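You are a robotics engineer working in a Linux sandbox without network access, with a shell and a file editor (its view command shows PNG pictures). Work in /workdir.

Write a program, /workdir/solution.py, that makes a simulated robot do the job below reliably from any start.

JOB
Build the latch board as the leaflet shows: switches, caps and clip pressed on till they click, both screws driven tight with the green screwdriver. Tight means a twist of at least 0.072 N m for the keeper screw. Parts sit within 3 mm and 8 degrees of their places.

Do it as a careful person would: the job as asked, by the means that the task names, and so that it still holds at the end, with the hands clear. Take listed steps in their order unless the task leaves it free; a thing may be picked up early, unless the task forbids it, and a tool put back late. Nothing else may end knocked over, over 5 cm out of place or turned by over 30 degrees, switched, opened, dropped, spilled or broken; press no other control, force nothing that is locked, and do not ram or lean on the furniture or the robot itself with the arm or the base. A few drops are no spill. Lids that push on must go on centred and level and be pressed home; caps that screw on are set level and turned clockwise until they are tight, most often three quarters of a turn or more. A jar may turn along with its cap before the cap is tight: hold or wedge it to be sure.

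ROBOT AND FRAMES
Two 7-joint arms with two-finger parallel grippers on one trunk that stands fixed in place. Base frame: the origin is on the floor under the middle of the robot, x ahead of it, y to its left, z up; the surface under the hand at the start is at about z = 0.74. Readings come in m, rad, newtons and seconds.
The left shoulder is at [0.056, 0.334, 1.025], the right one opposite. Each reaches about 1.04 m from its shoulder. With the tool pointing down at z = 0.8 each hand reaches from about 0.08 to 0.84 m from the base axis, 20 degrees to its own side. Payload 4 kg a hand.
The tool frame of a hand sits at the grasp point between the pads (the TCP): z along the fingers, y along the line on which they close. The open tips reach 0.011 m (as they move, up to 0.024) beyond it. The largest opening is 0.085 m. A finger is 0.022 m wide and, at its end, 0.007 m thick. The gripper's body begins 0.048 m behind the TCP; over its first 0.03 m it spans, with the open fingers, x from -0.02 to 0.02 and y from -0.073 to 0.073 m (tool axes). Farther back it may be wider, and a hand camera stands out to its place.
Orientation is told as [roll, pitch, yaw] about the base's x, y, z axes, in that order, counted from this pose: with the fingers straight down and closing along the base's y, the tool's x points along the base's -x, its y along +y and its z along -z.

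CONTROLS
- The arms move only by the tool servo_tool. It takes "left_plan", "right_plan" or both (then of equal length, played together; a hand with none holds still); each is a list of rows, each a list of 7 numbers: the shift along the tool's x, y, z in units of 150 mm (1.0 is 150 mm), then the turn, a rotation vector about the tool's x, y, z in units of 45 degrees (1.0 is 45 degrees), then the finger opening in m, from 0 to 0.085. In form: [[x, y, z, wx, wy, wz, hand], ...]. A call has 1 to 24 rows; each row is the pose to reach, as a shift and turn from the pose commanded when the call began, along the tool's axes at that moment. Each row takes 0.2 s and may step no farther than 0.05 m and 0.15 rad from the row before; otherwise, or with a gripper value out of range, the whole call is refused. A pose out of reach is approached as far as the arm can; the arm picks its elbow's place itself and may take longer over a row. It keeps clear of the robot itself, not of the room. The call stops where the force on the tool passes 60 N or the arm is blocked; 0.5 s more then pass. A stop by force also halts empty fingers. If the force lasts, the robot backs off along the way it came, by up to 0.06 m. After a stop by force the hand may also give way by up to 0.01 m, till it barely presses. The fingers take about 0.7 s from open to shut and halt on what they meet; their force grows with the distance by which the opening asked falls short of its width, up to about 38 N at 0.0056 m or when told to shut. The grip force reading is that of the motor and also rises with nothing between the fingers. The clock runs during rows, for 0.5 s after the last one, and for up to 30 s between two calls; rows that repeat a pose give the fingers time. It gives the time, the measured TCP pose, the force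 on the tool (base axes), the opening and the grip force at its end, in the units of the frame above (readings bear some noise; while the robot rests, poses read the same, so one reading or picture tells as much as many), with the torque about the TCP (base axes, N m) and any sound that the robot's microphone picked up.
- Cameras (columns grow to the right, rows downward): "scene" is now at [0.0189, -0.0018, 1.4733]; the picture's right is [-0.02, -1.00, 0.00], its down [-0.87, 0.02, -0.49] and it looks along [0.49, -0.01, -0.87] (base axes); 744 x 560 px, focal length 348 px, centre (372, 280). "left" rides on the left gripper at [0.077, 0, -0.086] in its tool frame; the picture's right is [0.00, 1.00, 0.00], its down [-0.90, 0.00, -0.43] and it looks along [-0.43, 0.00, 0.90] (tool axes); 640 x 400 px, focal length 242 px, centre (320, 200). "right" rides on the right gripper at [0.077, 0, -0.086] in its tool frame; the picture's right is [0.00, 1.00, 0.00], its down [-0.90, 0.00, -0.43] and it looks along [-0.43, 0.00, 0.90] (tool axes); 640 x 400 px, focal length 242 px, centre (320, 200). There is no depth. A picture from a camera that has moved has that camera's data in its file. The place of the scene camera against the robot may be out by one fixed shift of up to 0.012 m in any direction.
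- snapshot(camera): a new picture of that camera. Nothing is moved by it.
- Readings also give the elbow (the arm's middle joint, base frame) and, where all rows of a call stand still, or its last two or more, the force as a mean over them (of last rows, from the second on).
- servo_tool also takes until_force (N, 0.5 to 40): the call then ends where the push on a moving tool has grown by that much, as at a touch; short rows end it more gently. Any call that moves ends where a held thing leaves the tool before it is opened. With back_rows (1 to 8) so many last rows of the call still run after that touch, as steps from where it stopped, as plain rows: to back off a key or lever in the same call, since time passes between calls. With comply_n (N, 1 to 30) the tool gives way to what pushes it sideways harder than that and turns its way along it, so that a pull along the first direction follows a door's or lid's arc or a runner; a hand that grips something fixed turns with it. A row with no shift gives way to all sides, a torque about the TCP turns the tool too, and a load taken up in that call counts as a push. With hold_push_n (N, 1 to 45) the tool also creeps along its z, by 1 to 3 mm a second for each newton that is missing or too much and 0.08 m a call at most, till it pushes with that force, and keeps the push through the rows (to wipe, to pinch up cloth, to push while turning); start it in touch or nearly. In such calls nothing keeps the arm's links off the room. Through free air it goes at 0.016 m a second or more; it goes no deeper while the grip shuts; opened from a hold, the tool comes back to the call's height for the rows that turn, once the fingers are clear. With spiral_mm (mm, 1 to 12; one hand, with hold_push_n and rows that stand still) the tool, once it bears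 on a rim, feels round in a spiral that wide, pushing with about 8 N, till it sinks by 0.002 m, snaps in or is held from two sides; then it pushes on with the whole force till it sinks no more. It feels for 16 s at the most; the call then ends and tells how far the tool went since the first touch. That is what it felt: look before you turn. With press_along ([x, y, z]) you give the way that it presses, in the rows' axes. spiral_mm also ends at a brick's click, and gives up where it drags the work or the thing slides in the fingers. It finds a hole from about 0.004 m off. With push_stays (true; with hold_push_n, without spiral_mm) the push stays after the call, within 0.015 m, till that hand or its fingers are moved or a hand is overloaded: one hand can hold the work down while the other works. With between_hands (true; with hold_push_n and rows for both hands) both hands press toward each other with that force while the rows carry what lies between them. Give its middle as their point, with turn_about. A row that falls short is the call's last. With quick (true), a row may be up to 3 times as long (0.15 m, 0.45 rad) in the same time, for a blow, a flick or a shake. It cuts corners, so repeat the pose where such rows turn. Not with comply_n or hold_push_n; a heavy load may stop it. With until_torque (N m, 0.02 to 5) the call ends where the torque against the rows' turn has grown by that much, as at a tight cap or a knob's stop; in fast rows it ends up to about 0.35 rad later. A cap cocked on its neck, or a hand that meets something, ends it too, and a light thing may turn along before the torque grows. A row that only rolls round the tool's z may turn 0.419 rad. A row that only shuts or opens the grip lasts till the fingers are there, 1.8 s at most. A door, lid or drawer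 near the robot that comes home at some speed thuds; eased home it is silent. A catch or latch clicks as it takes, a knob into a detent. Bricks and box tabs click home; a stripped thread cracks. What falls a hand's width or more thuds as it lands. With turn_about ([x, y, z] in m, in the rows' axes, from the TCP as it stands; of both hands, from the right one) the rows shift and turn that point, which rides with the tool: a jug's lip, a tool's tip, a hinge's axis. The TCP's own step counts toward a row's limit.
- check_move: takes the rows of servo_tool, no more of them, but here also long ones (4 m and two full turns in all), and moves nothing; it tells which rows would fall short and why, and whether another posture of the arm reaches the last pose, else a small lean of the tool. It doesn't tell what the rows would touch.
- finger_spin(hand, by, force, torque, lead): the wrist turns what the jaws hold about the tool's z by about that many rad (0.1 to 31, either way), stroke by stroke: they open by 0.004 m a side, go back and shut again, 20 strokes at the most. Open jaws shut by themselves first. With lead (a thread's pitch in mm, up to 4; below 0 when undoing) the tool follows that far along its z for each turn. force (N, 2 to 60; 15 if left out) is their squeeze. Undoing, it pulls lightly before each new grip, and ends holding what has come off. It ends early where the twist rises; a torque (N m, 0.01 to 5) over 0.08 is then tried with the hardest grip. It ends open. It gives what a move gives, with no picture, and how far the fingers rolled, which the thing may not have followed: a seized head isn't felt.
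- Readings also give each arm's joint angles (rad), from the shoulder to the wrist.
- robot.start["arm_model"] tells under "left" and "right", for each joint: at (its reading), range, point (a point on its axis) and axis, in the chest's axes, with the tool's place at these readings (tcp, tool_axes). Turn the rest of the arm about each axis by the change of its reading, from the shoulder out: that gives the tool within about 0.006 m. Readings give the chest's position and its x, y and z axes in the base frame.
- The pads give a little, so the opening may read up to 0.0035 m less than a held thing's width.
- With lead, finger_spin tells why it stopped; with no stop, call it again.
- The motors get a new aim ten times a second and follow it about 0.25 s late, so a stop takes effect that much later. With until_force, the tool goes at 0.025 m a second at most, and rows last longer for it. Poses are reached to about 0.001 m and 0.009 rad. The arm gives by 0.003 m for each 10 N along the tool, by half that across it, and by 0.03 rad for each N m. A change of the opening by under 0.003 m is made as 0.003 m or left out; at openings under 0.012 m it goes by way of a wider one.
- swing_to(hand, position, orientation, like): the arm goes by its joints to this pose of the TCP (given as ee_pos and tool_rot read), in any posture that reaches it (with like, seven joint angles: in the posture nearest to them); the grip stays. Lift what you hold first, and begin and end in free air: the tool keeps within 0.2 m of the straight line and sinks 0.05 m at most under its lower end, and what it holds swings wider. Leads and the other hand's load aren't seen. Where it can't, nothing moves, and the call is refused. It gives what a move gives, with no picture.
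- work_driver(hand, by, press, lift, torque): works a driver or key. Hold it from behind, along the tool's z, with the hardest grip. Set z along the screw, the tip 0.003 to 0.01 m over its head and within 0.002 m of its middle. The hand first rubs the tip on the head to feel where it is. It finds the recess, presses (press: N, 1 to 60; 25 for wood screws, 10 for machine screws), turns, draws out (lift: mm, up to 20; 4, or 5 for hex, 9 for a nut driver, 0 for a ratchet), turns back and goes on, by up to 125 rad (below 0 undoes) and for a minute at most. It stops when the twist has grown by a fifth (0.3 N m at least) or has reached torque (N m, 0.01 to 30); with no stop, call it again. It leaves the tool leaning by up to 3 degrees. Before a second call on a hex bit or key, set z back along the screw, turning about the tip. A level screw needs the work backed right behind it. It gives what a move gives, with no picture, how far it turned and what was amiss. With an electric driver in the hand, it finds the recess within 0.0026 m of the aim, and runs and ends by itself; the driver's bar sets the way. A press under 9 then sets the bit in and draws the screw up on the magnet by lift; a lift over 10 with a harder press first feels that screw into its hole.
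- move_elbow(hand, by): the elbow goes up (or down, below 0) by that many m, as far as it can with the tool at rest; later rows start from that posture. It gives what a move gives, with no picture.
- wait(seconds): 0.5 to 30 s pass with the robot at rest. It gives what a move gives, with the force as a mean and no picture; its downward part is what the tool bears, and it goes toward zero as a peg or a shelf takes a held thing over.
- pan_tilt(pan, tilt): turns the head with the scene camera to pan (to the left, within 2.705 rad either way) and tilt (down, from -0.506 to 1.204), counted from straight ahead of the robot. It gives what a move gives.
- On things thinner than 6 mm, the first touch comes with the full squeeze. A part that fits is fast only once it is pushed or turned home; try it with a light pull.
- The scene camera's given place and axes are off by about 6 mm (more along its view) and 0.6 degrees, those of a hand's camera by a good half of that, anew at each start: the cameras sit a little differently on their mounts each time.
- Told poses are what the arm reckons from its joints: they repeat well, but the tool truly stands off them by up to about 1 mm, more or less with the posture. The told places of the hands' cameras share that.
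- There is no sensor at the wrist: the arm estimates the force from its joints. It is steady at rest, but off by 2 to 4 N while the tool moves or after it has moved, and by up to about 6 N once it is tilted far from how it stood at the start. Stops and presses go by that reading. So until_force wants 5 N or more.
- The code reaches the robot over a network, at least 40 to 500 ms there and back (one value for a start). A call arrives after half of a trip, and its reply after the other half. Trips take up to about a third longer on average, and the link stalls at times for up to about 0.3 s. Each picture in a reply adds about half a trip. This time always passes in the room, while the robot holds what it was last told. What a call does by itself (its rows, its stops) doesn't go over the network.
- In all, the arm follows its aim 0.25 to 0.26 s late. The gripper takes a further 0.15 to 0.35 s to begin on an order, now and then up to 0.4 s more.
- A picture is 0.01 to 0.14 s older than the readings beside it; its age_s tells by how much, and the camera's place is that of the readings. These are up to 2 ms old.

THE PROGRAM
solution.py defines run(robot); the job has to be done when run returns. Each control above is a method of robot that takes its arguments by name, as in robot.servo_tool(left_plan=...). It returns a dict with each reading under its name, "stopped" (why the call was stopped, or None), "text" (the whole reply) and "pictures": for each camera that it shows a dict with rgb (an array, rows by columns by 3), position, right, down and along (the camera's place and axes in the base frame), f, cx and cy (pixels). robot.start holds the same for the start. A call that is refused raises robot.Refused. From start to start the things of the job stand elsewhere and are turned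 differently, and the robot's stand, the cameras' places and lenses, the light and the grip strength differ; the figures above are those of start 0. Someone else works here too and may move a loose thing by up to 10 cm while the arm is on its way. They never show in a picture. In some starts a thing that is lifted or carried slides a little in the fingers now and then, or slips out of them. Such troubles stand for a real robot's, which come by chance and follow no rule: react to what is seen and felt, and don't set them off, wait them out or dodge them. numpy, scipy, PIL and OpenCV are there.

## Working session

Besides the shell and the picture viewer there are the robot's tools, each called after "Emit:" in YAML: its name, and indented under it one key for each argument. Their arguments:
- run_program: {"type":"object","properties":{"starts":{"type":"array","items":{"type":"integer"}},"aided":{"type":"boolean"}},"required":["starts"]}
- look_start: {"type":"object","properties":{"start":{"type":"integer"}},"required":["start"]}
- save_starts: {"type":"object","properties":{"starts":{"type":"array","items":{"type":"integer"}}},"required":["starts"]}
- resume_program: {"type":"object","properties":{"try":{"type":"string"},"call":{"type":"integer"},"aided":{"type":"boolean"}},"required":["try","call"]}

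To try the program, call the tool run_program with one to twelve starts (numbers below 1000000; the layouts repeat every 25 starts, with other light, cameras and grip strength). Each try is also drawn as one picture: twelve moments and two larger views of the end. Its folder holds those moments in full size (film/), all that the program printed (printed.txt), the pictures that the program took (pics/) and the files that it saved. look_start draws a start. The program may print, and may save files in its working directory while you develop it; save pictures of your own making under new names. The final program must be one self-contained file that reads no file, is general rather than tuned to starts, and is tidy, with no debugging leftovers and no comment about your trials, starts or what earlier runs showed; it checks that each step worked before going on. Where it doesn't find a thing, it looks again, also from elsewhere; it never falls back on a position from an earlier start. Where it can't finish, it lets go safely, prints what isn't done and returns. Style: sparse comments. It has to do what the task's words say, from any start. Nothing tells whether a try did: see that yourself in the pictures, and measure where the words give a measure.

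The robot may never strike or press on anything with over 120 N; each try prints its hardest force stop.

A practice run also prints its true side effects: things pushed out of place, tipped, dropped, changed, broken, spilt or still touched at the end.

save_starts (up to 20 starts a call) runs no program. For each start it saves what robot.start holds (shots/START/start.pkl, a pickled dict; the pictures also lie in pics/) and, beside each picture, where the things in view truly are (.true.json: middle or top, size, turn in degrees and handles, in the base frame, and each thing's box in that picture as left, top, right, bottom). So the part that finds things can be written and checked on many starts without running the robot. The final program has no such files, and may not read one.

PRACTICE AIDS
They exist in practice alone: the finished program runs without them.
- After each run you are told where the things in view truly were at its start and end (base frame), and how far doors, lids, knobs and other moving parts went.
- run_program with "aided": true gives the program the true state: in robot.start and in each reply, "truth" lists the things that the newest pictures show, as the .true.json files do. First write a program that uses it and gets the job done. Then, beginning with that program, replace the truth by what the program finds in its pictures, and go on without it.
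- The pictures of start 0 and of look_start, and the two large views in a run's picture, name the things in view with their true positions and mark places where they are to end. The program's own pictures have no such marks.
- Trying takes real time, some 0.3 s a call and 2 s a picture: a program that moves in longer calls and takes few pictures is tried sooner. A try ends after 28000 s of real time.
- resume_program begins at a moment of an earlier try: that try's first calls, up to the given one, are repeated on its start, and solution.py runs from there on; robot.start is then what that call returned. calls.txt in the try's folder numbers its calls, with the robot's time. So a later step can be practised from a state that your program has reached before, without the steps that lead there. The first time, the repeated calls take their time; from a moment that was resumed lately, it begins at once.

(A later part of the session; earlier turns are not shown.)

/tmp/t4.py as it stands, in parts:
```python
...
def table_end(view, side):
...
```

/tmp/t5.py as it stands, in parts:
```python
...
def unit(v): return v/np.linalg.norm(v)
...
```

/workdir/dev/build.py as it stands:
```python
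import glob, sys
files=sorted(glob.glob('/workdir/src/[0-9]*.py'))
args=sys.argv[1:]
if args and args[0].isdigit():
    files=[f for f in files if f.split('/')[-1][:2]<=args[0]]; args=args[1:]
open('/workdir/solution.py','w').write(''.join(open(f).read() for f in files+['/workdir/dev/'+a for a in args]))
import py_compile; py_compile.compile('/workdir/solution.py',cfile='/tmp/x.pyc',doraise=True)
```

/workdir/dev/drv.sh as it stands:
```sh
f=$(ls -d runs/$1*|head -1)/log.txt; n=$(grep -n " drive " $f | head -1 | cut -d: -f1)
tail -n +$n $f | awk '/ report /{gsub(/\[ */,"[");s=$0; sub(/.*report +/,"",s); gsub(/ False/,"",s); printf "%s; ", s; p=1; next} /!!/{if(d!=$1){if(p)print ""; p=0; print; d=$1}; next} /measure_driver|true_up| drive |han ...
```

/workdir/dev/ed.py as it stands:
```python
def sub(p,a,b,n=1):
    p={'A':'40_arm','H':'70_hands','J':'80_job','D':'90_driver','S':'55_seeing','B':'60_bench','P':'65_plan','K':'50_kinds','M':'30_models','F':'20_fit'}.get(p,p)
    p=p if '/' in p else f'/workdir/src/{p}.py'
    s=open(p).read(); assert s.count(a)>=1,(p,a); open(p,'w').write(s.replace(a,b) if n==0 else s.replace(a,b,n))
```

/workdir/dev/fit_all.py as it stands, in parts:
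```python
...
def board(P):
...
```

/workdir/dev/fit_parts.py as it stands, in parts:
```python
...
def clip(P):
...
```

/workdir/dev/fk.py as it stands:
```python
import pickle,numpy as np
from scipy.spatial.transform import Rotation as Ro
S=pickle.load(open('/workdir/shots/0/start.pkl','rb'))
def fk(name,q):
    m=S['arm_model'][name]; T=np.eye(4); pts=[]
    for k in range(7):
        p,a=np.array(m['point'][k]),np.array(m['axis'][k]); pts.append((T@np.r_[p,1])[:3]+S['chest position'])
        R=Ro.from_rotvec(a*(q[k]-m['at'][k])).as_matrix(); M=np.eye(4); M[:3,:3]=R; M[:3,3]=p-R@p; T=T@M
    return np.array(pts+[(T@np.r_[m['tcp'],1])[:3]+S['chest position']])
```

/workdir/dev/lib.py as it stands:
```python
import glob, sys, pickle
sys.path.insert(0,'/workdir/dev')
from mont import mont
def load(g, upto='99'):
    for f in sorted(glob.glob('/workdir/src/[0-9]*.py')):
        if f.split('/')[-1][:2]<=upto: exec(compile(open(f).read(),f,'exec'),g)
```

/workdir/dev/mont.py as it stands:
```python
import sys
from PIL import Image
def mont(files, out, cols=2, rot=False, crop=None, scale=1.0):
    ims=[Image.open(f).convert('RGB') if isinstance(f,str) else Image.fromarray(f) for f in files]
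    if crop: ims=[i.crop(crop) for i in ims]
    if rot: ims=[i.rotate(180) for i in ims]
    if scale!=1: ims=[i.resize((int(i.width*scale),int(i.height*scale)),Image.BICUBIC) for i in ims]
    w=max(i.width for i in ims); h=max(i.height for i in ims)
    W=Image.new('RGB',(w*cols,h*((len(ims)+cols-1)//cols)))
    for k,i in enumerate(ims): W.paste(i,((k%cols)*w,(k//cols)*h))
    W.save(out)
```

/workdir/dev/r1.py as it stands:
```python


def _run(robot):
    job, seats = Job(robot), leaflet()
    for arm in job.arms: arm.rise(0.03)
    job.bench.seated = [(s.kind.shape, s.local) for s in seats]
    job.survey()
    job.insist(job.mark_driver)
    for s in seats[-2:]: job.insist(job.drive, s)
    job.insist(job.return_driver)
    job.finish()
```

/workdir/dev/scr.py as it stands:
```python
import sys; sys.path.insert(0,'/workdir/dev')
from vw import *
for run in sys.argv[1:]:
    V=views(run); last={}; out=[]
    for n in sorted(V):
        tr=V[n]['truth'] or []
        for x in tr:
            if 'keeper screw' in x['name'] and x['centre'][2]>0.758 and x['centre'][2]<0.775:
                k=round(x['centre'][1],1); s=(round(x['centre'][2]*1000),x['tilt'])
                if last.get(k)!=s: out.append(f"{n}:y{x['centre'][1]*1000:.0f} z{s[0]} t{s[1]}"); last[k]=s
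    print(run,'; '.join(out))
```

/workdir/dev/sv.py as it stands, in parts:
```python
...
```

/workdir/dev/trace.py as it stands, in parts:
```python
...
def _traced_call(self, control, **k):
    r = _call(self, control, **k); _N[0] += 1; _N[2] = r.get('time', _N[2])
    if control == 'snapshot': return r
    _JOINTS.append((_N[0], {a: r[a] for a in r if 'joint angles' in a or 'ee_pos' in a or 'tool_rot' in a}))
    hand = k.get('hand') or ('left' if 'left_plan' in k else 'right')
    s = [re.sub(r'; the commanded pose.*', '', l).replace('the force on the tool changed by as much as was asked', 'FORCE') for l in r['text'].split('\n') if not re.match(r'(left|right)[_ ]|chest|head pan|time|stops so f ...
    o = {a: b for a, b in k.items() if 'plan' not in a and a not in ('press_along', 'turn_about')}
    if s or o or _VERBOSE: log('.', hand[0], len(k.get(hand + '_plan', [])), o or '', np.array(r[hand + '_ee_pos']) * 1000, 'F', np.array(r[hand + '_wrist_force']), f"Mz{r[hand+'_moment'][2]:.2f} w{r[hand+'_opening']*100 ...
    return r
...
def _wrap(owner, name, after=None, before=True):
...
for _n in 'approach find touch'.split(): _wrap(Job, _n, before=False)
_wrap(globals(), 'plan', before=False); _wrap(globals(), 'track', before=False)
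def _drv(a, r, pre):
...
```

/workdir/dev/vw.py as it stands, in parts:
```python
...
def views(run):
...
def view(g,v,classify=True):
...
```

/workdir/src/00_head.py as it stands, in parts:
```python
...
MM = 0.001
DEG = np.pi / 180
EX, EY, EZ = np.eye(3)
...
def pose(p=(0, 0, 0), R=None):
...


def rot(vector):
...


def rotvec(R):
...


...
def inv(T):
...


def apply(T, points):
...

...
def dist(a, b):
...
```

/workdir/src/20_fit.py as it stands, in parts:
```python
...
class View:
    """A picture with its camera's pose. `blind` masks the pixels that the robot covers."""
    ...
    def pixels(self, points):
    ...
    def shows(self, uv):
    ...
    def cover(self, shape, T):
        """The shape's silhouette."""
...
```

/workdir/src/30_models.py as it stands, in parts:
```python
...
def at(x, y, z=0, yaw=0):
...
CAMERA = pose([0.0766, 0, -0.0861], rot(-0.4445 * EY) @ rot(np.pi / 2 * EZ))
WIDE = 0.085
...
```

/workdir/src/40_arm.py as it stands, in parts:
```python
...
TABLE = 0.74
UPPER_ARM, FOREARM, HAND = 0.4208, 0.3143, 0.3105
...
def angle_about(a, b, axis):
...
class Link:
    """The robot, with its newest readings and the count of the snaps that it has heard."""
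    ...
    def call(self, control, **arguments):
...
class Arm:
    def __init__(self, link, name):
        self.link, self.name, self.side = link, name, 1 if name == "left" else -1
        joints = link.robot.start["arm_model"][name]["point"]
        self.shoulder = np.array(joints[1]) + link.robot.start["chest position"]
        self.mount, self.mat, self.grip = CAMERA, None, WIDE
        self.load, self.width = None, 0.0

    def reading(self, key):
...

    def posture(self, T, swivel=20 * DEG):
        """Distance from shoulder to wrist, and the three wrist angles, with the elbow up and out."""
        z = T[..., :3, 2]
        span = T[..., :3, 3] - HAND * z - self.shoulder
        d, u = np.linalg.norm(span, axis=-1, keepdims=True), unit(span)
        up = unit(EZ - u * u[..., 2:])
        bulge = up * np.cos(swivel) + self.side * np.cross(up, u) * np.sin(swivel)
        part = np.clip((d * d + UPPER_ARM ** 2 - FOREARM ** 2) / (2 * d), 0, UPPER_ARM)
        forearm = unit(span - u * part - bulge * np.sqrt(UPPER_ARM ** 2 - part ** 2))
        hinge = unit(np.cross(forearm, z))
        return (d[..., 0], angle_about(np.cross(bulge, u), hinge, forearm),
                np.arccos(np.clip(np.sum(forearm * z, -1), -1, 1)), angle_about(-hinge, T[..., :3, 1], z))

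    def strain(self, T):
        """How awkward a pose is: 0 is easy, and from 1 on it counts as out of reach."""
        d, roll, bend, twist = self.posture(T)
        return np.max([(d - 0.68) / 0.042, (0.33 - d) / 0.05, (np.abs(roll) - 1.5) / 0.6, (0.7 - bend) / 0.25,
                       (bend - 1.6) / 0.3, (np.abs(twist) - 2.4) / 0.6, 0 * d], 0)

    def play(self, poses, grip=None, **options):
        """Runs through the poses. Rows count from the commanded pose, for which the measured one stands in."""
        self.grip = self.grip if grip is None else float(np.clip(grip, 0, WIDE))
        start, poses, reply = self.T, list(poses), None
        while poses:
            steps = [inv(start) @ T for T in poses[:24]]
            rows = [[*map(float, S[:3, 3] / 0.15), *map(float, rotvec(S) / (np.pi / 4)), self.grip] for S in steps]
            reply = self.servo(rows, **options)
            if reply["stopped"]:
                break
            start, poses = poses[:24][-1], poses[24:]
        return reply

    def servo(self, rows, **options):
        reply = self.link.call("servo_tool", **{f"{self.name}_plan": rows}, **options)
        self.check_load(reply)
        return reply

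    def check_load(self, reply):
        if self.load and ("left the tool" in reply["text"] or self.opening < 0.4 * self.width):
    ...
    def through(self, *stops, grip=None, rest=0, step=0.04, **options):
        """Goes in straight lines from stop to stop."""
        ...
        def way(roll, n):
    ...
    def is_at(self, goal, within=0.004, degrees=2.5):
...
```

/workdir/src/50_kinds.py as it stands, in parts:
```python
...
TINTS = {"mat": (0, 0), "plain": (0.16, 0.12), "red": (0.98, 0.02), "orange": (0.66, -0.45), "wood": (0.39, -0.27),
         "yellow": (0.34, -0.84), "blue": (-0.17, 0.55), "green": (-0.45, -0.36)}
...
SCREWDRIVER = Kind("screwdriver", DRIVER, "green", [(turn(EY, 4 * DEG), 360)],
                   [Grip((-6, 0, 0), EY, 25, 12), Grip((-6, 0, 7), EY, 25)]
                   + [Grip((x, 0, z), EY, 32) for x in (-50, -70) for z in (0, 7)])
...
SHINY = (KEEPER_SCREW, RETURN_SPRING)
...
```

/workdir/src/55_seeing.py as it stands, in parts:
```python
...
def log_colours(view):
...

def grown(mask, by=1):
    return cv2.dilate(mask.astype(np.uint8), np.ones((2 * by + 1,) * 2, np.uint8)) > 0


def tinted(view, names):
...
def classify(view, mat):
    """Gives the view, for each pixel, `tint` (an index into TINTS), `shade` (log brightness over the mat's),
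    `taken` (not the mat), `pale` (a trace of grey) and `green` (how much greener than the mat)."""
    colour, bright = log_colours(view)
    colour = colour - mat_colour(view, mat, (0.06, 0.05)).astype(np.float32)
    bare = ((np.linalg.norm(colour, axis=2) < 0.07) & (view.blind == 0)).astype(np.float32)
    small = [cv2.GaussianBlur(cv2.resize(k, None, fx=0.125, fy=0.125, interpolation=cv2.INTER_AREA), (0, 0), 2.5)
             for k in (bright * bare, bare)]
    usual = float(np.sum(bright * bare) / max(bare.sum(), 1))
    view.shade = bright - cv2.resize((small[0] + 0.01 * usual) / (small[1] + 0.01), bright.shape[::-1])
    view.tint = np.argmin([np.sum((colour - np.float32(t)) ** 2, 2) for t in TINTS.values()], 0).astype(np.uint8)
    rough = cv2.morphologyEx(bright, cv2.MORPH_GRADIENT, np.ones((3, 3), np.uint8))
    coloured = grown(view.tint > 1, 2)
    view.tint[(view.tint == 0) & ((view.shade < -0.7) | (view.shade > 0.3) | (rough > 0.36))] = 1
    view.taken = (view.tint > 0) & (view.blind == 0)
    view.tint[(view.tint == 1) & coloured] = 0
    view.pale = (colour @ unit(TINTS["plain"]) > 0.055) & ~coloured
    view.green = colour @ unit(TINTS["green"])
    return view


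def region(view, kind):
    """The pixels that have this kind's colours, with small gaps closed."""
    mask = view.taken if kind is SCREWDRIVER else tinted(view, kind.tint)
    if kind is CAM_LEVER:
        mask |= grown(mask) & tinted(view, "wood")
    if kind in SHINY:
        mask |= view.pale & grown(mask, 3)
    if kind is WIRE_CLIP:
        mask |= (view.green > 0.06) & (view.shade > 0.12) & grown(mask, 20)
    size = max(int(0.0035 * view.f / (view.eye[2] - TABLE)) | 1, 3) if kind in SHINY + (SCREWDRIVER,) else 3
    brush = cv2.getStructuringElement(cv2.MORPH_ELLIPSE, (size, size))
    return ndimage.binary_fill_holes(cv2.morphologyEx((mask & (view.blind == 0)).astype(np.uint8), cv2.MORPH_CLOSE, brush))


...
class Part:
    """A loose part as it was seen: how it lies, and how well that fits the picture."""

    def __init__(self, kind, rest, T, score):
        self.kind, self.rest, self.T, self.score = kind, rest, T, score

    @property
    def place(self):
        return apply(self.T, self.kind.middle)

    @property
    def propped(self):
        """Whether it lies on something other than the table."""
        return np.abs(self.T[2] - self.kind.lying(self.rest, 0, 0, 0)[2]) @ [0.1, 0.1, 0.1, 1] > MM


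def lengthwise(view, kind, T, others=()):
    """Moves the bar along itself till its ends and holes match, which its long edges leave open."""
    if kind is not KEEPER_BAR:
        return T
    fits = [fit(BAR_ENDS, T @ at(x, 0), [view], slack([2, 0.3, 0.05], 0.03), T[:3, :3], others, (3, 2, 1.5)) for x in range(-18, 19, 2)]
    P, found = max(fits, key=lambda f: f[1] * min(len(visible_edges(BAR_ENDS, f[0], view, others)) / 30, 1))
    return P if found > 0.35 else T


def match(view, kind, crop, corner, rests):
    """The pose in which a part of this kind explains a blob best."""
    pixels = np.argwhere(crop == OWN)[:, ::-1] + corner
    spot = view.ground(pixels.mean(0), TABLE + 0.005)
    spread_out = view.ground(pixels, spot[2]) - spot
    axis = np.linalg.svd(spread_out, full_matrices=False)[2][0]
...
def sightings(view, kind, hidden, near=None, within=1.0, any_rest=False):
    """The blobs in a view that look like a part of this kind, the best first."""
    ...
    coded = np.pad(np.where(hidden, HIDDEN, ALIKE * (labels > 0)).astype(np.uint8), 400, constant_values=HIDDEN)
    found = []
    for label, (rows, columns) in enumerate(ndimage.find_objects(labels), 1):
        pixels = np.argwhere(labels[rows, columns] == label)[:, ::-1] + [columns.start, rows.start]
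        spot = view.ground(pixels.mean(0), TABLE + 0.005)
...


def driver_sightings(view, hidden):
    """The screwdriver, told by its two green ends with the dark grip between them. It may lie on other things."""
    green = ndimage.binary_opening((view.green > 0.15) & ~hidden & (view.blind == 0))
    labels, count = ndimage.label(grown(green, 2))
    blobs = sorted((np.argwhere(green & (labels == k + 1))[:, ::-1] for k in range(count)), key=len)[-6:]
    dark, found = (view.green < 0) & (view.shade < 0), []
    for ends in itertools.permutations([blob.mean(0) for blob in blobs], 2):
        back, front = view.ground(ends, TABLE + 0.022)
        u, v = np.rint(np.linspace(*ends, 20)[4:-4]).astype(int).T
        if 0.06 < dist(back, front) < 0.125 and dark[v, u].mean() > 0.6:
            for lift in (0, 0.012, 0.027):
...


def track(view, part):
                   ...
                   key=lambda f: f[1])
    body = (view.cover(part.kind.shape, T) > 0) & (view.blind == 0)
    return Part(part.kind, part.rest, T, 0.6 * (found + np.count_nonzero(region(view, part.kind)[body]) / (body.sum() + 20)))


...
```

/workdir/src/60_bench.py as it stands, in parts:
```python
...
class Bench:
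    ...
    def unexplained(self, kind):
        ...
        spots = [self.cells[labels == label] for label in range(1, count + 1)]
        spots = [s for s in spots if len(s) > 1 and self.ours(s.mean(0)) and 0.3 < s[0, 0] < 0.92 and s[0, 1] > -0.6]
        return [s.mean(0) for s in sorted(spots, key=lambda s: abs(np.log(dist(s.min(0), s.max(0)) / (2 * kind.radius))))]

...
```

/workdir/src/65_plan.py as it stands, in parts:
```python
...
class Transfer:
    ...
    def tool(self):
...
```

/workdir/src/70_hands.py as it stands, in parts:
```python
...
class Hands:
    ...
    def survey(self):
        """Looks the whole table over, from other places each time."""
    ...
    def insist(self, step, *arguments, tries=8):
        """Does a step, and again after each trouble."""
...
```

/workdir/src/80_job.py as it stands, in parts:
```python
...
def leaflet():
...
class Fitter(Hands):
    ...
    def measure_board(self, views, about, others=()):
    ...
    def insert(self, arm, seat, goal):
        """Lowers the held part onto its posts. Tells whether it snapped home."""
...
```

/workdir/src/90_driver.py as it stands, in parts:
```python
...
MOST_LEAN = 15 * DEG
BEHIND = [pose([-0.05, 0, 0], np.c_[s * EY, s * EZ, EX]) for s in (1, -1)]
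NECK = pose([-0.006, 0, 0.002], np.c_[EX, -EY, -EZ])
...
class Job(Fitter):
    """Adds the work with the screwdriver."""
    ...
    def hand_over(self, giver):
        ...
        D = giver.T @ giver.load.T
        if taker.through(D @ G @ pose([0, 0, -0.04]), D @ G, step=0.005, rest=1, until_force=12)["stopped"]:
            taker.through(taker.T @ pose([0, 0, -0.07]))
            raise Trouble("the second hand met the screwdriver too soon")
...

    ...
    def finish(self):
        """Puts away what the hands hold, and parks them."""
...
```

```bash
cd /workdir && python - <<'E'
import sys; sys.path.insert(0,'dev')
from ed import sub
sub('S','''def grown(mask, by=1):''','''def table_end(view, side):
    """How far to this side the mat shows in the head's picture. A wall may stand there."""
    x, y = np.meshgrid(np.arange(0.35, 0.95, 0.01), np.arange(0, 0.85, 0.005))
    uv = view.pixels(np.dstack([x, side * y, np.full(x.shape, TABLE)])).astype(np.float32)
    colour = cv2.remap(log_colours(view)[0], uv[..., 0], uv[..., 1], cv2.INTER_NEAREST)
    mat = np.linalg.norm(colour - np.median(colour[(x < 0.55) & (y < 0.35)], 0), axis=2) < 0.1
    return float(y[(mat & view.shows(uv)).mean(1) > 0.25].max(initial=0.6))


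def grown(mask, by=1):''')
sub('A','''        self.mount, self.mat, self.grip = CAMERA, None, WIDE
''','''        self.bound = table_end(View(link.robot.start["pictures"]["scene"]), self.side) - 0.12
        self.mount, self.mat, self.grip = CAMERA, None, WIDE
''')
sub('A','''    def posture(self, T, swivel=20 * DEG):
        """Distance from shoulder to wrist, and the three wrist angles, with the elbow up and out."""
        z = T[..., :3, 2]
        span = T[..., :3, 3] - HAND * z - self.shoulder
        d, u = np.linalg.norm(span, axis=-1, keepdims=True), unit(span)
        up = unit(EZ - u * u[..., 2:])
        bulge = up * np.cos(swivel) + self.side * np.cross(up, u) * np.sin(swivel)
        part = np.clip((d * d + UPPER_ARM ** 2 - FOREARM ** 2) / (2 * d), 0, UPPER_ARM)
        forearm = unit(span - u * part - bulge * np.sqrt(UPPER_ARM ** 2 - part ** 2))
        hinge = unit(np.cross(forearm, z))
        return (d[..., 0], angle_about(np.cross(bulge, u), hinge, forearm),
                np.arccos(np.clip(np.sum(forearm * z, -1), -1, 1)), angle_about(-hinge, T[..., :3, 1], z))
''','''    @property
    def swivel(self):
        """How far the elbow is swung outward from its highest place."""
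        top, wrist = self.limbs(self.T, 0)
        u, elbow = unit(wrist), self.reading("elbow") - self.shoulder
        return -self.side * angle_about(top - u * (top @ u), elbow, u)

    def limbs(self, T, swivel):
        """The elbow and the wrist, from the shoulder, at a pose of the tool."""
        wrist = T[..., :3, 3] - HAND * T[..., :3, 2] - self.shoulder
        d, u = np.linalg.norm(wrist, axis=-1, keepdims=True), unit(wrist)
        up = unit(EZ - u * u[..., 2:])
        bulge = up * np.cos(swivel) + self.side * np.cross(up, u) * np.sin(swivel)
        part = np.clip((d * d + UPPER_ARM ** 2 - FOREARM ** 2) / (2 * d), 0, UPPER_ARM - 1e-6)
        return u * part + bulge * np.sqrt(UPPER_ARM ** 2 - part ** 2), wrist

    def posture(self, T):
        """Distance from shoulder to wrist, and the three wrist angles, with the elbow up and a little out."""
        z, (elbow, wrist) = T[..., :3, 2], self.limbs(T, 20 * DEG)
        forearm = unit(wrist - elbow)
        hinge = unit(np.cross(forearm, z))
        return (np.linalg.norm(wrist, axis=-1), angle_about(unit(np.cross(elbow, wrist)), hinge, forearm),
                np.arccos(np.clip(np.sum(forearm * z, -1), -1, 1)), angle_about(-hinge, T[..., :3, 1], z))
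''')
sub('A','''        d, roll, bend, twist = self.posture(T)
        return np.max([(d - 0.68) / 0.042, (0.33 - d) / 0.05, (np.abs(roll) - 1.5) / 0.6, (0.7 - bend) / 0.25,
                       (bend - 1.6) / 0.3, (np.abs(twist) - 2.4) / 0.6, 0 * d], 0)

''','''        d, roll, bend, twist = self.posture(T)
        outward = self.side * (T[..., 1, 3] - HAND * T[..., 1, 2]) - self.bound
        return np.max([(d - 0.68) / 0.042, (0.33 - d) / 0.05, (np.abs(roll) - 1.5) / 0.6, (0.7 - bend) / 0.25,
                       (bend - 1.6) / 0.3, (np.abs(twist) - 2.4) / 0.6, outward / 0.04 + 1, 0 * d], 0)

    def safe_rows(self, poses):
        """Through how many of these poses the elbow stays within bounds, however it drifts on the way."""
        swivel, last = self.swivel, self.T
        for k, T in enumerate(poses):
            swivel += 0.6 * np.linalg.norm(rotvec(inv(last) @ T)) + dist(last[:3, 3], T[:3, 3])
            if self.side * (self.shoulder + self.limbs(T, min(swivel, np.pi / 2))[0])[1] > self.bound:
                return k
            last = T
        return len(poses)

    def spare_elbow(self, poses):
        """Raises the elbow if the next poses could take it out of bounds. Gives how many of them to run now."""
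        if self.safe_rows(poses) < min(len(poses), 6) and self.swivel > 10 * DEG:
            rise = (self.shoulder + self.limbs(self.T, 0)[0] - self.reading("elbow"))[2]
            self.check_load(self.link.call("move_elbow", hand=self.name, by=float(rise) + 0.005))
        return min(max(self.safe_rows(poses), 2), len(poses))

''')
sub('A','''            steps = [inv(start) @ T for T in poses[:24]]
''','''            count = 24 if options else self.spare_elbow(poses[:24])
            steps = [inv(start) @ T for T in poses[:count]]
''')
sub('A','''            start, poses = poses[:24][-1], poses[24:]''','''            start, poses = poses[:count][-1], poses[count:]''')
sub('B','''and 0.3 < s[0, 0] < 0.92 and s[0, 1] > -0.6]''','''and 0.3 < s[0, 0] < 0.92 and s[0, 1] > -0.55]''')
E
cat > /tmp/t6.py <<'E'
import sys,pickle,types; sys.path.insert(0,'/workdir/dev')
from lib import load
load(globals())
from fk import fk
s=pickle.load(open('/workdir/shots/7/start.pkl','rb'))
link=Link(types.SimpleNamespace(start=s)); arms=[Arm(link,n) for n in ('left','right')]
print([a.bound for a in arms],[a.swivel/DEG for a in arms],[np.round(a.posture(a.T),2) for a in arms],[a.reading('joint angles') for a in arms])
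J=dict(pickle.load(open('/workdir/runs/024_start7/joints.pkl','rb')))
for n in (97,250,343,369,378):
    link.readings.update(J[n]); link.readings['right_elbow']=fk('right',J[n]['right_joint angles'])[3]; a=arms[1]
    print(n,round(a.swivel/DEG),np.round(a.limbs(a.T,a.swivel)[0]+a.shoulder-link.readings['right_elbow'],3))
E
python /tmp/t6.py; sed -n 1,60p dev/fake.py
```

```text
[0.725, 0.5650000000000001] [np.float64(36.31502803114722), np.float64(16.045243942263117)] [array([0.51, 0.29, 1.29, 2.73]), array([ 0.55, -0.28,  1.39, -2.35])] [array([-0.703,  0.527, -1.251,  1.621,  0.511,  1.365,  2.529]), array([ 0.098,  0.391, -0.609,  1.45 ,  0.225,  1.37 ,  2.426])]
97 -34 [-0.001 -0.003 -0.002]
250 63 [ 0.001 -0.001  0.   ]
343 40 [ 0.001 -0.001  0.002]
369 92 [ 0.001 -0.004 -0.   ]
378 76 [ 0.002 -0.004  0.001]
import sys,time; sys.path.insert(0,'/workdir/dev')
from sv import *
def fake(g,s):
    d=pickle.load(open(f'/tmp/bench{s}.pkl','rb')); b=g['Bench']()
    for k in ('board','fixture','tape','big','clutter','heights'): setattr(b,k,d[k])
    K={k.name:k for k in g['KINDS']}; b.loose=[g['Part'](K[n],r,T,sc) for n,r,T,sc in d['loose']]
    class Rb: start=d['start']
    link=g['Link'](Rb); return b,[g['Arm'](link,n) for n in('left','right')]
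```

```bash
cd /workdir && sed -i "s/'turn_about')}/'turn_about', 'like', 'orientation', 'position')}/" dev/trace.py && cat dev/trace.py dev/r1.py > dev/_t.py; python dev/build.py _t.py
```

```text
(no output)
```

Emit:
resume_program:
  try: "024_start7"
  call: 377
  aided: true

```text
start 7: the program ran to its end; ended at 746 s after 0 calls; force stops 0; side effects: none; picture: runs/026_start7/film.png
truly, at the start (base frame, m): cam lever middle [0.432, 0.111, 0.744], turned -20.0 degrees; cam lever middle [0.748, 0.289, 0.744], turned 76.0 degrees; latch slide middle [0.674, 0.25, 0.744], turned 95.0 degrees; return spring middle [0.766, -0.288, 0.745], turned -116.0 degrees; keeper bar middle [0.812, -0.249, 0.744], turned 18.0 degrees; black microswitch middle [0.742, 0.193, 0.745], turned 64.0 degrees; red microswitch middle [0.592, 0.316, 0.745], turned -127.0 degrees; grey microswitch middle [0.829, 0.106, 0.745], turned 82.0 degrees; push cap middle [0.542, 0.042, 0.745], turned -85.0 degrees; push cap middle [0.816, -0.003, 0.745], turned 143.0 degrees; push cap middle [0.616, 0.072, 0.745], turned -138.0 degrees; push cap middle [0.571, 0.126, 0.745], turned -96.0 degrees; wire clip middle [0.581, 0.225, 0.747], turned -156.0 degrees; keeper screw middle [0.726, -0.186, 0.744], turned -180.0 degrees; keeper screw middle [0.62, -0.097, 0.743], turned -53.0 degrees; green screwdriver middle [0.53, -0.106, 0.755], turned 91.0 degrees
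truly, at the end (base frame, m): cam lever middle [0.697, 0.008, 0.754], turned -89.0 degrees; cam lever middle [0.696, 0.068, 0.754], turned -87.0 degrees; latch slide middle [0.654, 0.019, 0.754], turned -91.0 degrees; return spring middle [0.662, -0.065, 0.755], turned -90.0 degrees; keeper bar middle [0.723, 0.019, 0.765], turned 90.0 degrees; black microswitch middle [0.722, 0.073, 0.755], turned -90.0 degrees; red microswitch middle [0.721, 0.015, 0.755], turned -90.0 degrees; grey microswitch middle [0.721, -0.043, 0.755], turned -90.0 degrees; push cap middle [0.693, -0.004, 0.765], turned -17.0 degrees; push cap middle [0.663, -0.015, 0.765], turned 76.0 degrees; push cap middle [0.693, 0.056, 0.765], turned -166.0 degrees; push cap middle [0.663, 0.065, 0.765], turned 108.0 degrees; wire clip middle [0.693, -0.052, 0.759], turned 89.0 degrees; keeper screw middle [0.722, -0.075, 0.768], turned -75.0 degrees; keeper screw middle [0.723, 0.113, 0.768], turned -58.0 degrees; latch board middle [0.695, 0.02, 0.756], turned -90.0 degrees
iew(link.robot.start["pictures"]["scene"]), self.side) - 0.12
                                ~~~~~~~~~~~~~~~~~~~~~~~~~~~~^^^^^^^^^
KeyError: 'scene'
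```

```bash
cd /workdir && python - <<'E'
import sys; sys.path.insert(0,'dev')
from ed import sub
sub('A','''    def __init__(self, link, name):''','''    """bound: how far to its own side the middle of its elbow or wrist may go."""

    def __init__(self, link, name, scene):''')
sub('A','''table_end(View(link.robot.start["pictures"]["scene"]), self.side)''','''table_end(scene, self.side)''')
sub('H','''        self.arms = [Arm(self.link, name) for name in ("left", "right")]''','''        scene = View(self.link.call("snapshot", camera="scene")["pictures"]["scene"])
        self.arms = [Arm(self.link, name, scene) for name in ("left", "right")]''')
E
cat dev/trace.py dev/r1.py > dev/_t.py; python dev/build.py _t.py
```

```text
(no output)
```

Emit:
resume_program:
  try: "024_start7"
  call: 377
  aided: true

```text
start 7: the program ran to its end; ended at 824 s after 48 calls; force stops 0; side effects: none; picture: runs/027_start7/film.png
truly, at the start (base frame, m): cam lever middle [0.432, 0.111, 0.744], turned -20.0 degrees; cam lever middle [0.748, 0.289, 0.744], turned 76.0 degrees; latch slide middle [0.674, 0.25, 0.744], turned 95.0 degrees; return spring middle [0.766, -0.288, 0.745], turned -116.0 degrees; keeper bar middle [0.812, -0.249, 0.744], turned 18.0 degrees; black microswitch middle [0.742, 0.193, 0.745], turned 64.0 degrees; red microswitch middle [0.592, 0.316, 0.745], turned -127.0 degrees; grey microswitch middle [0.829, 0.106, 0.745], turned 82.0 degrees; push cap middle [0.542, 0.042, 0.745], turned -85.0 degrees; push cap middle [0.816, -0.003, 0.745], turned 143.0 degrees; push cap middle [0.616, 0.072, 0.745], turned -138.0 degrees; push cap middle [0.571, 0.126, 0.745], turned -96.0 degrees; wire clip middle [0.581, 0.225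, 0.747], turned -156.0 degrees; keeper screw middle [0.726, -0.186, 0.744], turned -180.0 degrees; keeper screw middle [0.62, -0.097, 0.743], turned -53.0 degrees; green screwdriver middle [0.53, -0.106, 0.755], turned 91.0 degrees
truly, at the end (base frame, m): cam lever middle [0.697, 0.008, 0.754], turned -89.0 degrees; cam lever middle [0.696, 0.068, 0.754], turned -87.0 degrees; latch slide middle [0.654, 0.019, 0.754], turned -91.0 degrees; return spring middle [0.662, -0.065, 0.755], turned -90.0 degrees; keeper bar middle [0.723, 0.019, 0.765], turned 90.0 degrees; black microswitch middle [0.722, 0.073, 0.755], turned -90.0 degrees; red microswitch middle [0.721, 0.015, 0.755], turned -90.0 degrees; grey microswitch middle [0.721, -0.043, 0.755], turned -90.0 degrees; push cap middle [0.693, -0.004, 0.765], turned -17.0 degrees; push cap middle [0.663, -0.015, 0.765], turned 76.0 degrees; push cap middle [0.693, 0.056, 0.765], turned -166.0 degrees; push cap middle [0.663, 0.065, 0.765], turned 108.0 degrees; wire clip middle [0.693, -0.052, 0.759], turned 89.0 degrees; green screwdriver middle [0.53, -0.106, 0.755], turned 91.0 degrees; screw rest middle [0.655, -0.195, 0.749], turned -90.0 degrees; two keycap middle [0.595, 0.434, 0.746], turned -87.0 degrees
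^^^^^^^^^^^^^
  File "solution.py", line 1056, in find_board
    raise Trouble("the board was not found")
<run_path>.Trouble: the board was not found
```

```bash
cd /workdir && cat > dev/r1.py <<'E'


def _resumed(robot, xy, count=99):
    job, seats = Job(robot), leaflet()
    for arm in job.arms: arm.rise(0.03)
    job.bench.seated = [(s.kind.shape, s.local) for s in seats[:count]]
    def find_board(views, bulky):
        b = job.bench; b.fixture = b.board = at(*xy, 750, -90); job.measure_board(views, b.board[:3, 3])
    job.bench.find_board = find_board
    job.survey()
    return job, seats
E
cat > dev/r2.py <<'E'
def _run(robot):
    job, seats = _resumed(robot, (694, 19.5))
    job.insist(job.mark_driver)
    for s in seats[-2:]: job.insist(job.drive, s)
    job.insist(job.return_driver)
    job.finish()
E
cat dev/trace.py dev/r1.py dev/r2.py > dev/_t.py; python dev/build.py _t.py; head -30 runs/027_start7/log.txt | cut -c1-200
```

```text
   3    750  survey 
   4    754   . r 0 {'hand': 'right', 'by': 0.14978921499697162} [722.7 -93.6 848.3] F [ 4.6  2.4 -1.2] Mz0.73 w85.3 
  48    824  !! survey Trouble the board was not found
  48    824  Traceback (most recent call last):
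  File "solution.py", line 2067, in run
    try: _run(robot)
         ~~~~^^^^^^^
  File "solution.py", line 2076, in _run
    job.survey()
    ~~~~~~~~~~^^
  File "solution.py", line 2024, in g
    try: r = f(*a, **k)
             ~^^^^^^^^^
  File "solution.py", line 1381, in survey
    self.bench.chart(views, self.tumbled)
    ~~~~~~~~~~~~~~~~^^^^^^^^^^^^^^^^^^^^^
  File "solution.py", line 1027, in chart
    self.find_board(views, bulky)
    ~~~~~~~~~~~~~~~^^^^^^^^^^^^^^
  File "solution.py", line 1056, in find_board
    raise Trouble("the board was not found")
<run_path>.Trouble: the board was not found

  48    824  end
```

Emit:
resume_program:
  try: "024_start7"
  call: 377
  aided: true

```text
start 7: the program ran to its end; ended at 1470 s after 301 calls; force stops 0; side effects: none; picture: runs/028_start7/film.png
truly, at the start (base frame, m): cam lever middle [0.432, 0.111, 0.744], turned -20.0 degrees; cam lever middle [0.748, 0.289, 0.744], turned 76.0 degrees; latch slide middle [0.674, 0.25, 0.744], turned 95.0 degrees; return spring middle [0.766, -0.288, 0.745], turned -116.0 degrees; keeper bar middle [0.812, -0.249, 0.744], turned 18.0 degrees; black microswitch middle [0.742, 0.193, 0.745], turned 64.0 degrees; red microswitch middle [0.592, 0.316, 0.745], turned -127.0 degrees; grey microswitch middle [0.829, 0.106, 0.745], turned 82.0 degrees; push cap middle [0.542, 0.042, 0.745], turned -85.0 degrees; push cap middle [0.816, -0.003, 0.745], turned 143.0 degrees; push cap middle [0.616, 0.072, 0.745], turned -138.0 degrees; push cap middle [0.571, 0.126, 0.745], turned -96.0 degrees; wire clip middle [0.581, 0.225, 0.747], turned -156.0 degrees; keeper screw middle [0.726, -0.186, 0.744], turned -180.0 degrees; keeper screw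 middle [0.62, -0.097, 0.743], turned -53.0 degrees; green screwdriver middle [0.53, -0.106, 0.755], turned 91.0 degrees
truly, at the end (base frame, m): cam lever middle [0.697, 0.009, 0.754], turned -89.0 degrees; cam lever middle [0.697, 0.069, 0.754], turned -88.0 degrees; latch slide middle [0.654, 0.02, 0.754], turned -90.0 degrees; return spring middle [0.664, -0.064, 0.755], turned -90.0 degrees; keeper bar middle [0.723, 0.02, 0.765], turned 90.0 degrees; black microswitch middle [0.721, 0.074, 0.755], turned -90.0 degrees; red microswitch middle [0.722, 0.016, 0.755], turned -90.0 degrees; grey microswitch middle [0.722, -0.042, 0.755], turned -90.0 degrees; push cap middle [0.693, -0.004, 0.765], turned -16.0 degrees; push cap middle [0.663, -0.015, 0.765], turned 76.0 degrees; push cap middle [0.693, 0.056, 0.765], turned -166.0 degrees; push cap middle [0.663, 0.065, 0.765], turned 108.0 degrees; wire clip middle [0.693, -0.052, 0.759], turned 89.0 degrees; keeper screw middle [0.723, -0.074, 0.763], turned -115.0 degrees; keeper screw middle [0.723, 0.114, 0.763], turned -104.0 degrees; two keycap middle [0.595, 0.434, 0.746], turned -87.0 degrees
trouble: the screwdriver slipped out
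```

```bash
cd /workdir; bash dev/drv.sh 028 70 420; python dev/scr.py 028; grep -h "line_up" runs/028*/log.txt | sed 's/  */ /g; s/= line_up//' | cut -c1-70 | paste - - | head -20; grep -c "'by'" runs/028*/log.txt; tail -22 runs/028*/log.txt | cut -c1-200
```

```text
 50 835 drive <screw -94,30>
 52 841 pick <screwdriver r0 [ 530.5 -105.9] yaw90 s0.86> <T R w25/37 lean9 roll0 st0.0 ->-1 g[ 0. 0. 13.2]>
 57 849 hand_over R
 62 862 = measure_driver found 0.468 tip [109.8 -2.5 7. ] d[-1.1 -1.6 0.8] r[ 0.2 0.1 -0.6]
 68 874 = measure_driver found 0.541 tip [ 0.2 3.2 162.2] d[-0. 3.1 3.4] r[-1. -0. 0.]
 74 884 = true_up found 0.504 tip [ 0.1 3.5 162.4] d[-0.1 0.3 0.2] r[-0.2 -0.1 -0.1]
1 [0.2 0.1 -3. ]; 2 [0.2 -0.3 -3.3]; 3 [0.6 -0.2 -4. ]; 4 [0.6 -0.6 -4.6]; 5 [1.2 -0.3 -5.2]; 6 [0.6 -1.5 -5.9]; 7 [0.3 -0.5 -6. ]; 8 [0.2 -0.9 -6.8]; 9 [0.1 -0.7 -6.7] True; 
 162 1109 withdraw L <screw -94,30>
 165 1116 drive <screw 94,30>
 176 1139 = true_up found 0.532 tip [ -0.7 0.3 153.6] d[-0.8 0.2 0.1] r[ 0.3 -0.2 0. ]
1 [1.9 -2. -1.8]; 2 [1.6 -2. -1.9]; 3 [1.2 -1.3 -2.6]; 4 [0.4 -0.7 -3.6]; 5 [1. -1.7 -3.8]; 6 [0.9 -1.5 -4.2]; 7 [1.2 -1. -4.9]; 8 [-0.2 -0.3 -5.5]; 9 [-0.1 -0.5 -5.8] True; 
 265 1372 withdraw L <screw 94,30>
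 268 1379 return_driver 
 268 1379 hand_over L
 269 1382 !! hand_over Dropped the screwdriver slipped out
 275 1401 return_driver 
 288 1440 pick <screwdriver r0 [498.7 -24.8] yaw-50 s0.78> <T R w25/37 lean4 roll0 st0.0 ->-1 g[ 0. 0. 12.3]>
 292 1449 lay_down R [ 530.4 -113.2 752.9][-3.2 3.1 90.7] 0
028 17:y-75 z768 t0; 17:y113 z768 t0; 94:y114 z767 t0; 112:y115 z766 t0; 130:y115 z765 t0; 139:y115 z764 t0; 157:y115 z763 t0; 205:y-73 z767 t0; 223:y-73 z766 t0; 232:y-73 z765 t0; 250:y-73 z764 t0; 267:y-74 z763 t0
 85 910  tip [ 0.1 2.4 161.1] head [723.5 112.9 779.1]	 94 934  tip [ 0.1 2. 160.9] head [723.7 113.4 779. ]
 103 957  tip [ 0.1 1.7 160.9] head [722.7 113.8 779. ]	 112 980  tip [ 0.1 1.5 160.8] head [723. 114.4 779. ]
 121 1004  tip [ 0.1 0.5 156.4] head [723.3 114.1 779.1]	 130 1028  tip [ 0.1 0.1 153.6] head [723.6 115.2 779. ]
 139 1051  tip [ 0.1 0.1 153.5] head [724.1 114.3 778.9]	 148 1075  tip [ 0.1 0. 153.5] head [724. 114.2 778.9]
 157 1099  tip [ 0.1 0.1 153.5] head [723.6 114.2 778.8]	 187 1165  tip [ -0.7 -1.3 153.9] head [722.9 -74.8 778.5]
 196 1189  tip [ -0.7 -1.2 153.9] head [723.2 -73.9 778.3]	 205 1212  tip [ -0.7 -0.6 153.9] head [723.3 -74.2 778.2]
 214 1236  tip [ -0.7 -0.2 154.1] head [723.8 -74.6 778.2]	 223 1260  tip [ -0.7 -1.2 154.2] head [723.6 -74.3 778. ]
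 232 1284  tip [ -0.7 -0.7 154.2] head [723.6 -74.4 778. ]	 241 1308  tip [ -0.7 -0.4 153.9] head [723.1 -74.4 777.9]
 250 1331  tip [ -0.7 -0. 153.9] head [723.9 -74.7 778. ]	 259 1356  tip [ -0.7 -0.1 154. ] head [724.1 -74.2 778. ]
1
 288   1440     = track <screwdriver r0 [498.7 -24.8] yaw-50 s0.78>
 288   1440    = approach <screwdriver r0 [498.7 -24.8] yaw-50 s0.78>
 288   1440    pick  <screwdriver r0 [498.7 -24.8] yaw-50 s0.78> <T R w25/37 lean4 roll0 st0.0 ->-1 g[ 0.   0.  12.3]>
 290   1446     . r 6 {'until_force': 6} [491.8 -16.1 763.3] F [ 0.8 -1.6  0.4] Mz-0.03 w37.2 stopped in row 6 (right hand): FORCE
 292   1449   = take <T R w25/37 lean4 roll0 st0.0 ->-1 g[ 0.   0.  12.3]>
 292   1449   lay_down  R [ 530.4 -113.2  752.9][-3.2  3.1 90.7] 0
 294   1456    . r 6 {'until_force': 6} [ 530.7 -118.3  764.8] F [ 0.2 -0.9  0.3] Mz-0.05 w24.4 stopped in row 6 (right hand): FORCE
 297   1460   = find (<screwdriver r0 [ 530.3 -106.9] yaw91 s0.78> <screwdriver r0 [721.1  37.7] yaw70 s0.71>)
 297   1460   lose  <screwdriver r0 [ 530.3 -106.9] yaw91 s0.78>
 297   1460    search  screwdriver [ 530.3 -106.9  752.5] (0.26 0.2 0.26)
 297   1460     inspect  [ 530.3 -106.9  752.5] 0.26 ()
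 299   1464     = inspect pic299
 299   1464     = track <screwdriver r0 [ 529.2 -107.6] yaw91 s0.78>
 299   1464     = track <screwdriver r0 [ 529.2 -106.5] yaw90 s0.78>
 299   1464     = track <screwdriver r0 [ 533.2 -102. ] yaw91 s0.66>
 299   1464     = track <screwdriver r0 [ 529.6 -212.7] yaw-93 s0.58>
 299   1464     = track <screwdriver r0 [ 532.5 -213. ] yaw-90 s0.57>
 299   1464     = track <screwdriver r0 [ 531.8 -206.9] yaw-92 s0.55>
 299   1464    = search True
 299   1464   = find (<screwdriver r0 [ 529.2 -107.6] yaw91 s0.78> <screwdriver r0 [721.1  37.7] yaw70 s0.71>)
 299   1464  finish 
 301   1470  end
```

```bash
cd /workdir && sed -n '/^ 269 /,/^ 288 /p' runs/028*/log.txt | grep -v "= track" | cut -c1-190; grep "= track <screwdriver r0 \[7" runs/028*/log.txt | head -3; python - <<'E'
import sys; sys.path.insert(0,'dev')
from vw import *
print([n for n in views('028') if n>268])
E
```

```text
 269   1382    . l 21  [554.1   7.  917.2] F [-2.7  0.9 -0.9] Mz0.11 w0.0 stopped in row 14 (left hand): the held thing left the tool
 269   1382   !! hand_over Dropped the screwdriver slipped out
 269   1382  !! return_driver Dropped the screwdriver slipped out
 269   1382  recover  the screwdriver slipped out
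 269   1382   search  screwdriver [557.4 -22.3 740. ] (0.26 0.2 0.26)
 269   1382    inspect  [557.4 -22.3 740. ] 0.26 ()
 272   1391    = inspect pic272
 272   1391    inspect  [557.4 -22.3 740. ] 0.2 (pic272)
 275   1401    = inspect pic275
 275   1401   = search True
 275   1401  return_driver 
 275   1401   = find (<screwdriver r0 [677.5 -59.8] yaw-119 s0.74> <screwdriver r0 [498.9 -26.2] yaw-50 s0.74> <screwdriver r0 [721.1  37.7] yaw70 s0.71>)
 275   1401   lose  <screwdriver r0 [677.5 -59.8] yaw-119 s0.74>
 275   1401    search  screwdriver [677.5 -59.8 752.5] (0.26 0.2 0.26)
 275   1401     inspect  [677.5 -59.8 752.5] 0.26 ()
 278   1411     = inspect pic278
 278   1411     inspect  [677.5 -59.8 752.5] 0.2 (pic278)
 282   1422     = inspect pic282
 282   1422     inspect  [677.5 -59.8 752.5] 0.26 (pic278 pic282)
 285   1432     = inspect pic285
 285   1432    = search False
 285   1432   = find (<screwdriver r0 [721.1  37.7] yaw70 s0.71> <screwdriver r0 [500.3 -24.4] yaw-49 s0.71>)
 285   1432   take  screwdriver ([ 530.4 -113.2  752.9][-3.2  3.1 90.7])
 285   1432    = find (<screwdriver r0 [500.3 -24.4] yaw-49 s0.71> <screwdriver r0 [721.1  37.7] yaw70 s0.71>)
 285   1432    = plan <T R w25/37 lean4 roll0 st0.0 ->-1 g[ 0.   0.  12.3]>
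  48    824   = track <screwdriver r0 [735.   36.3] yaw58 s0.73>
  48    824   = track <screwdriver r0 [727.1  56.8] yaw54 s0.71>
  48    824   = track <screwdriver r0 [713.2  78.5] yaw59 s0.73>
[272, 275, 278, 282, 285, 288, 299]
```

```bash
cd /workdir && python - <<'E'
import sys; sys.path.insert(0,'dev')
from ed import sub
sub('S','''`pale` (a trace of grey) and `green` (how much greener than the mat)."""''','''`pale` (a trace of grey), `lime` (green in full light), `green` and `dark`."""''')
sub('S','''    view.green = colour @ unit(TINTS["green"])
''','''    view.lime = (colour @ unit(TINTS["green"]) > 0.06) & (view.shade > 0.12)
    view.green = (colour @ unit(TINTS["green"]) > 0.15) & (colour[..., 0] < -0.05)
    view.dark = (colour.min(2) > -0.05) & (view.shade < 0)
''')
sub('S','''        mask |= (view.green > 0.06) & (view.shade > 0.12) & grown(mask, 20)''','''        mask |= view.lime & grown(mask, 20)''')
sub('S','''(view.green > 0.15) & ~hidden''','''view.green & ~hidden''')
sub('S','''    dark, found = (view.green < 0) & (view.shade < 0), []
''','''    found = []
''')
sub('S','''and dark[v, u].mean() > 0.6''','''and view.dark[v, u].mean() > 0.6''')
sub('S','''    body = (view.cover(part.kind.shape, T) > 0) & (view.blind == 0)
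    return Part(part.kind, part.rest, T, 0.6 * (found + np.count_nonzero(region(view, part.kind)[body]) / (body.sum() + 20)))
''','''    return Part(part.kind, part.rest, T, 0.6 * (found + colour_share(view, part.kind, T)))


def colour_share(view, kind, T):
    """How much of a part in this pose would show in its own colours."""
    if kind is not SCREWDRIVER:
        body = (view.cover(kind.shape, T) > 0) & (view.blind == 0)
        return np.count_nonzero(region(view, kind)[body]) / (body.sum() + 20)
    eye, hits = unit(apply(inv(T), view.eye) * [0, 1, 1]), []
    for x0, x1, r, mask in ((-89, -83, 13, view.green), (-72, -24, 15, view.dark), (-13, 3, 12, view.green)):
        uv = view.pixels(apply(T, np.array([x * EX + r * rot(EX * a) @ eye for x in np.linspace(x0, x1, 4) for a in (-0.7, 0, 0.7)]) * MM))
        hits += list(mask[tuple(np.rint(uv[view.shows(uv)]).astype(int).T[::-1])])
    return sum(hits) / (len(hits) + 1)
''')
sub('S','''    mask = view.taken if kind is SCREWDRIVER else tinted(view, kind.tint)''','''    mask = tinted(view, kind.tint)''')
sub('S','''if kind in SHINY + (SCREWDRIVER,) else 3''','''if kind in SHINY else 3''')
sub('D','''BEHIND = [pose([-0.05, 0, 0],''','''BEHIND = [pose([-0.047, 0, 0],''')
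sub('D','''        if taker.through(D @ G @ pose([0, 0, -0.04]), D @ G, step=0.005, rest=1, until_force=12)["stopped"]:
''','''        taker.through(D @ G @ pose([0, 0, -0.04]), D @ G, step=0.005, rest=1, until_force=10)
        if not taker.is_at(D @ G, 0.006):
''')
sub('/workdir/dev/trace.py',"; _wrap(globals(), 'track', before=False)","")
E
OMP_NUM_THREADS=1 python /tmp/t2.py 024_start4 028 & OMP_NUM_THREADS=1 python /tmp/t2.py 024_start7 024_start1 021_start6 021_start0; wait
```

```text
024_start4 0.54s 35:0.86 [-0.3 -0.   1.4] a0; 37:0.84 [-1.  -0.4  1.4] a1; 43:0.88 [ 0.6 -1.   1.4] a0; 45:0.87 [0.7 0.  1.4] a0; 56?:0.19 [ 372.1 -100.2    1.4] a12; 360?:0.68 [-1.  -7.7  1.4] a7; 368: FALSE 0.84; 378:0.90 [ 1.3 -1.1  1.4] a0; 397:0.89 [ 0.  -0.3  1.4] a1; 400:0.84 [ 0.9 -0.3  1.4] a0; 440: FALSE 0.82; 463:0.91 [-1.3 -0.2 -0.6] a3; 465:0.87 [-0.9  0.2 -0.6] a3; 467:0.77 [-1.6  0.6 -0.6] a4; 496:0.88 [-0.5 -0.2  0.4] a4; 500:0.70 [-0.4  0.9  0.4] a6; 631:0.80 [-1.4 -0.4  0.4] a3; 758:0.85 [ 0.4 -0.1  1.4] a1; 761:0.83 [-0.4  0.2  1.4] a0; 763:0.85 [-0.6 -0.   1.4] a1; 765:0.91 [-0.2 -0.2  1.4] a1; 768:0.87 [-0.1 -0.8  1.4] a1; 771:0.90 [ 0.1 -0.3  1.4] a2; 777:0.91 [-0.7 -0.5  1.4] a2
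028 0.55s 27:0.79 [-0.2  0.8  1.4] a1; 40: miss; 46: miss; 48:0.81 [-0.  -0.1  1.4] a1; 50:0.91 [-0.  -0.   1.4] a0; 52:0.86 [1.  0.4 1.4] a1; 275:0.77 [ 0.1 -1.5  0.4] a3; 288:0.77 [-1.1 -0.8  0.4] a3; 299:0.85 [-0.7  1.3  0.4] a4
024_start7 0.52s 21:0.80 [-0.1  1.3  1.4] a1; 32?:0.65P [-17.8  18.5  16.3] a3; 34: miss; 40:0.91 [-0.  -0.   1.4] a0; 42:0.87 [-0.   0.3  1.4] a1; 384:0.84 [-1.   0.7  1.4] a0; 387:0.86 [1.1 0.2 1.4] a1; 393:0.91 [-1.1  0.1  1.4] a0; 395:0.86 [0.  0.  1.4] a1; 510:0.84 [-0.6  0.1  1.4] a0; 520:0.93 [-0.7 -0.1  1.4] a1; 524:0.84 [-0.2 -0.2  1.4] a1; 682:0.90 [-0.3  0.2  1.4] a0
024_start1 0.44s 32:0.88 [-1.2  1.8  1.4] a0; 40: FALSE 0.88; 42:0.83 [0.7 1.5 1.4] a1; 338:0.81 [-2.8 -5.7  1.4] a0; 354:0.90 [-0.9  0.   1.4] a0; 356:0.93 [-1.1  0.2  1.4] a1; 358:0.89 [-1.5 -0.2  1.4] a1; 362:0.92 [ 0.9 -0.5  1.4] a1; 384:0.81 [-3.1 -6.1  1.4] a0; 403:0.83 [-2.   1.6  1.4] a1; 405:0.92 [-2.5  1.3  1.4] a1; 407:0.81 [-2.1  0.4  1.4] a1; 440:0.94 [-0.8  0.6  1.4] a1; 444:0.82 [-0.5  0.7  1.4] a2; 670:0.87 [-0.8  0.3  1.4] a1; 673:0.86 [0.5 0.1 1.4] a1; 684:0.91 [ 0.4 -0.1  1.4] a0
021_start6 0.52s 32:0.81 [-1.  -0.1  1.4] a2; 40: FALSE 0.83; 42:0.89 [ 0.4 -0.7  1.4] a0; 248:0.90 [-1.9 -1.7  1.4] a0; 292: FALSE 0.69; 320:0.88 [-1.8  0.6  1.4] a0; 323:0.86 [-0.4 -0.6  1.4] a1; 426:0.88 [-0.3 -1.4  1.4] a2; 439:0.86 [ 0.5 -0.3  1.4] a0
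021_start0 0.40s 21:0.84 [-0.4  0.4  1.4] a0; 32: FALSE 0.88; 40: FALSE 0.89; 42:0.92 [0.8 0.4 1.4] a0; 172:0.68 [ 1.  -3.4  1.4] a5; 258:0.67 [-0.1 -2.1  1.4] a4; 264: FALSE 0.31; 350:0.89 [-1.2  0.7  1.4] a0; 353:0.88 [0.9 0.2 1.4] a1
```

```bash
cd /workdir && python dev/build.py trace.py
```

```text
(no output)
```

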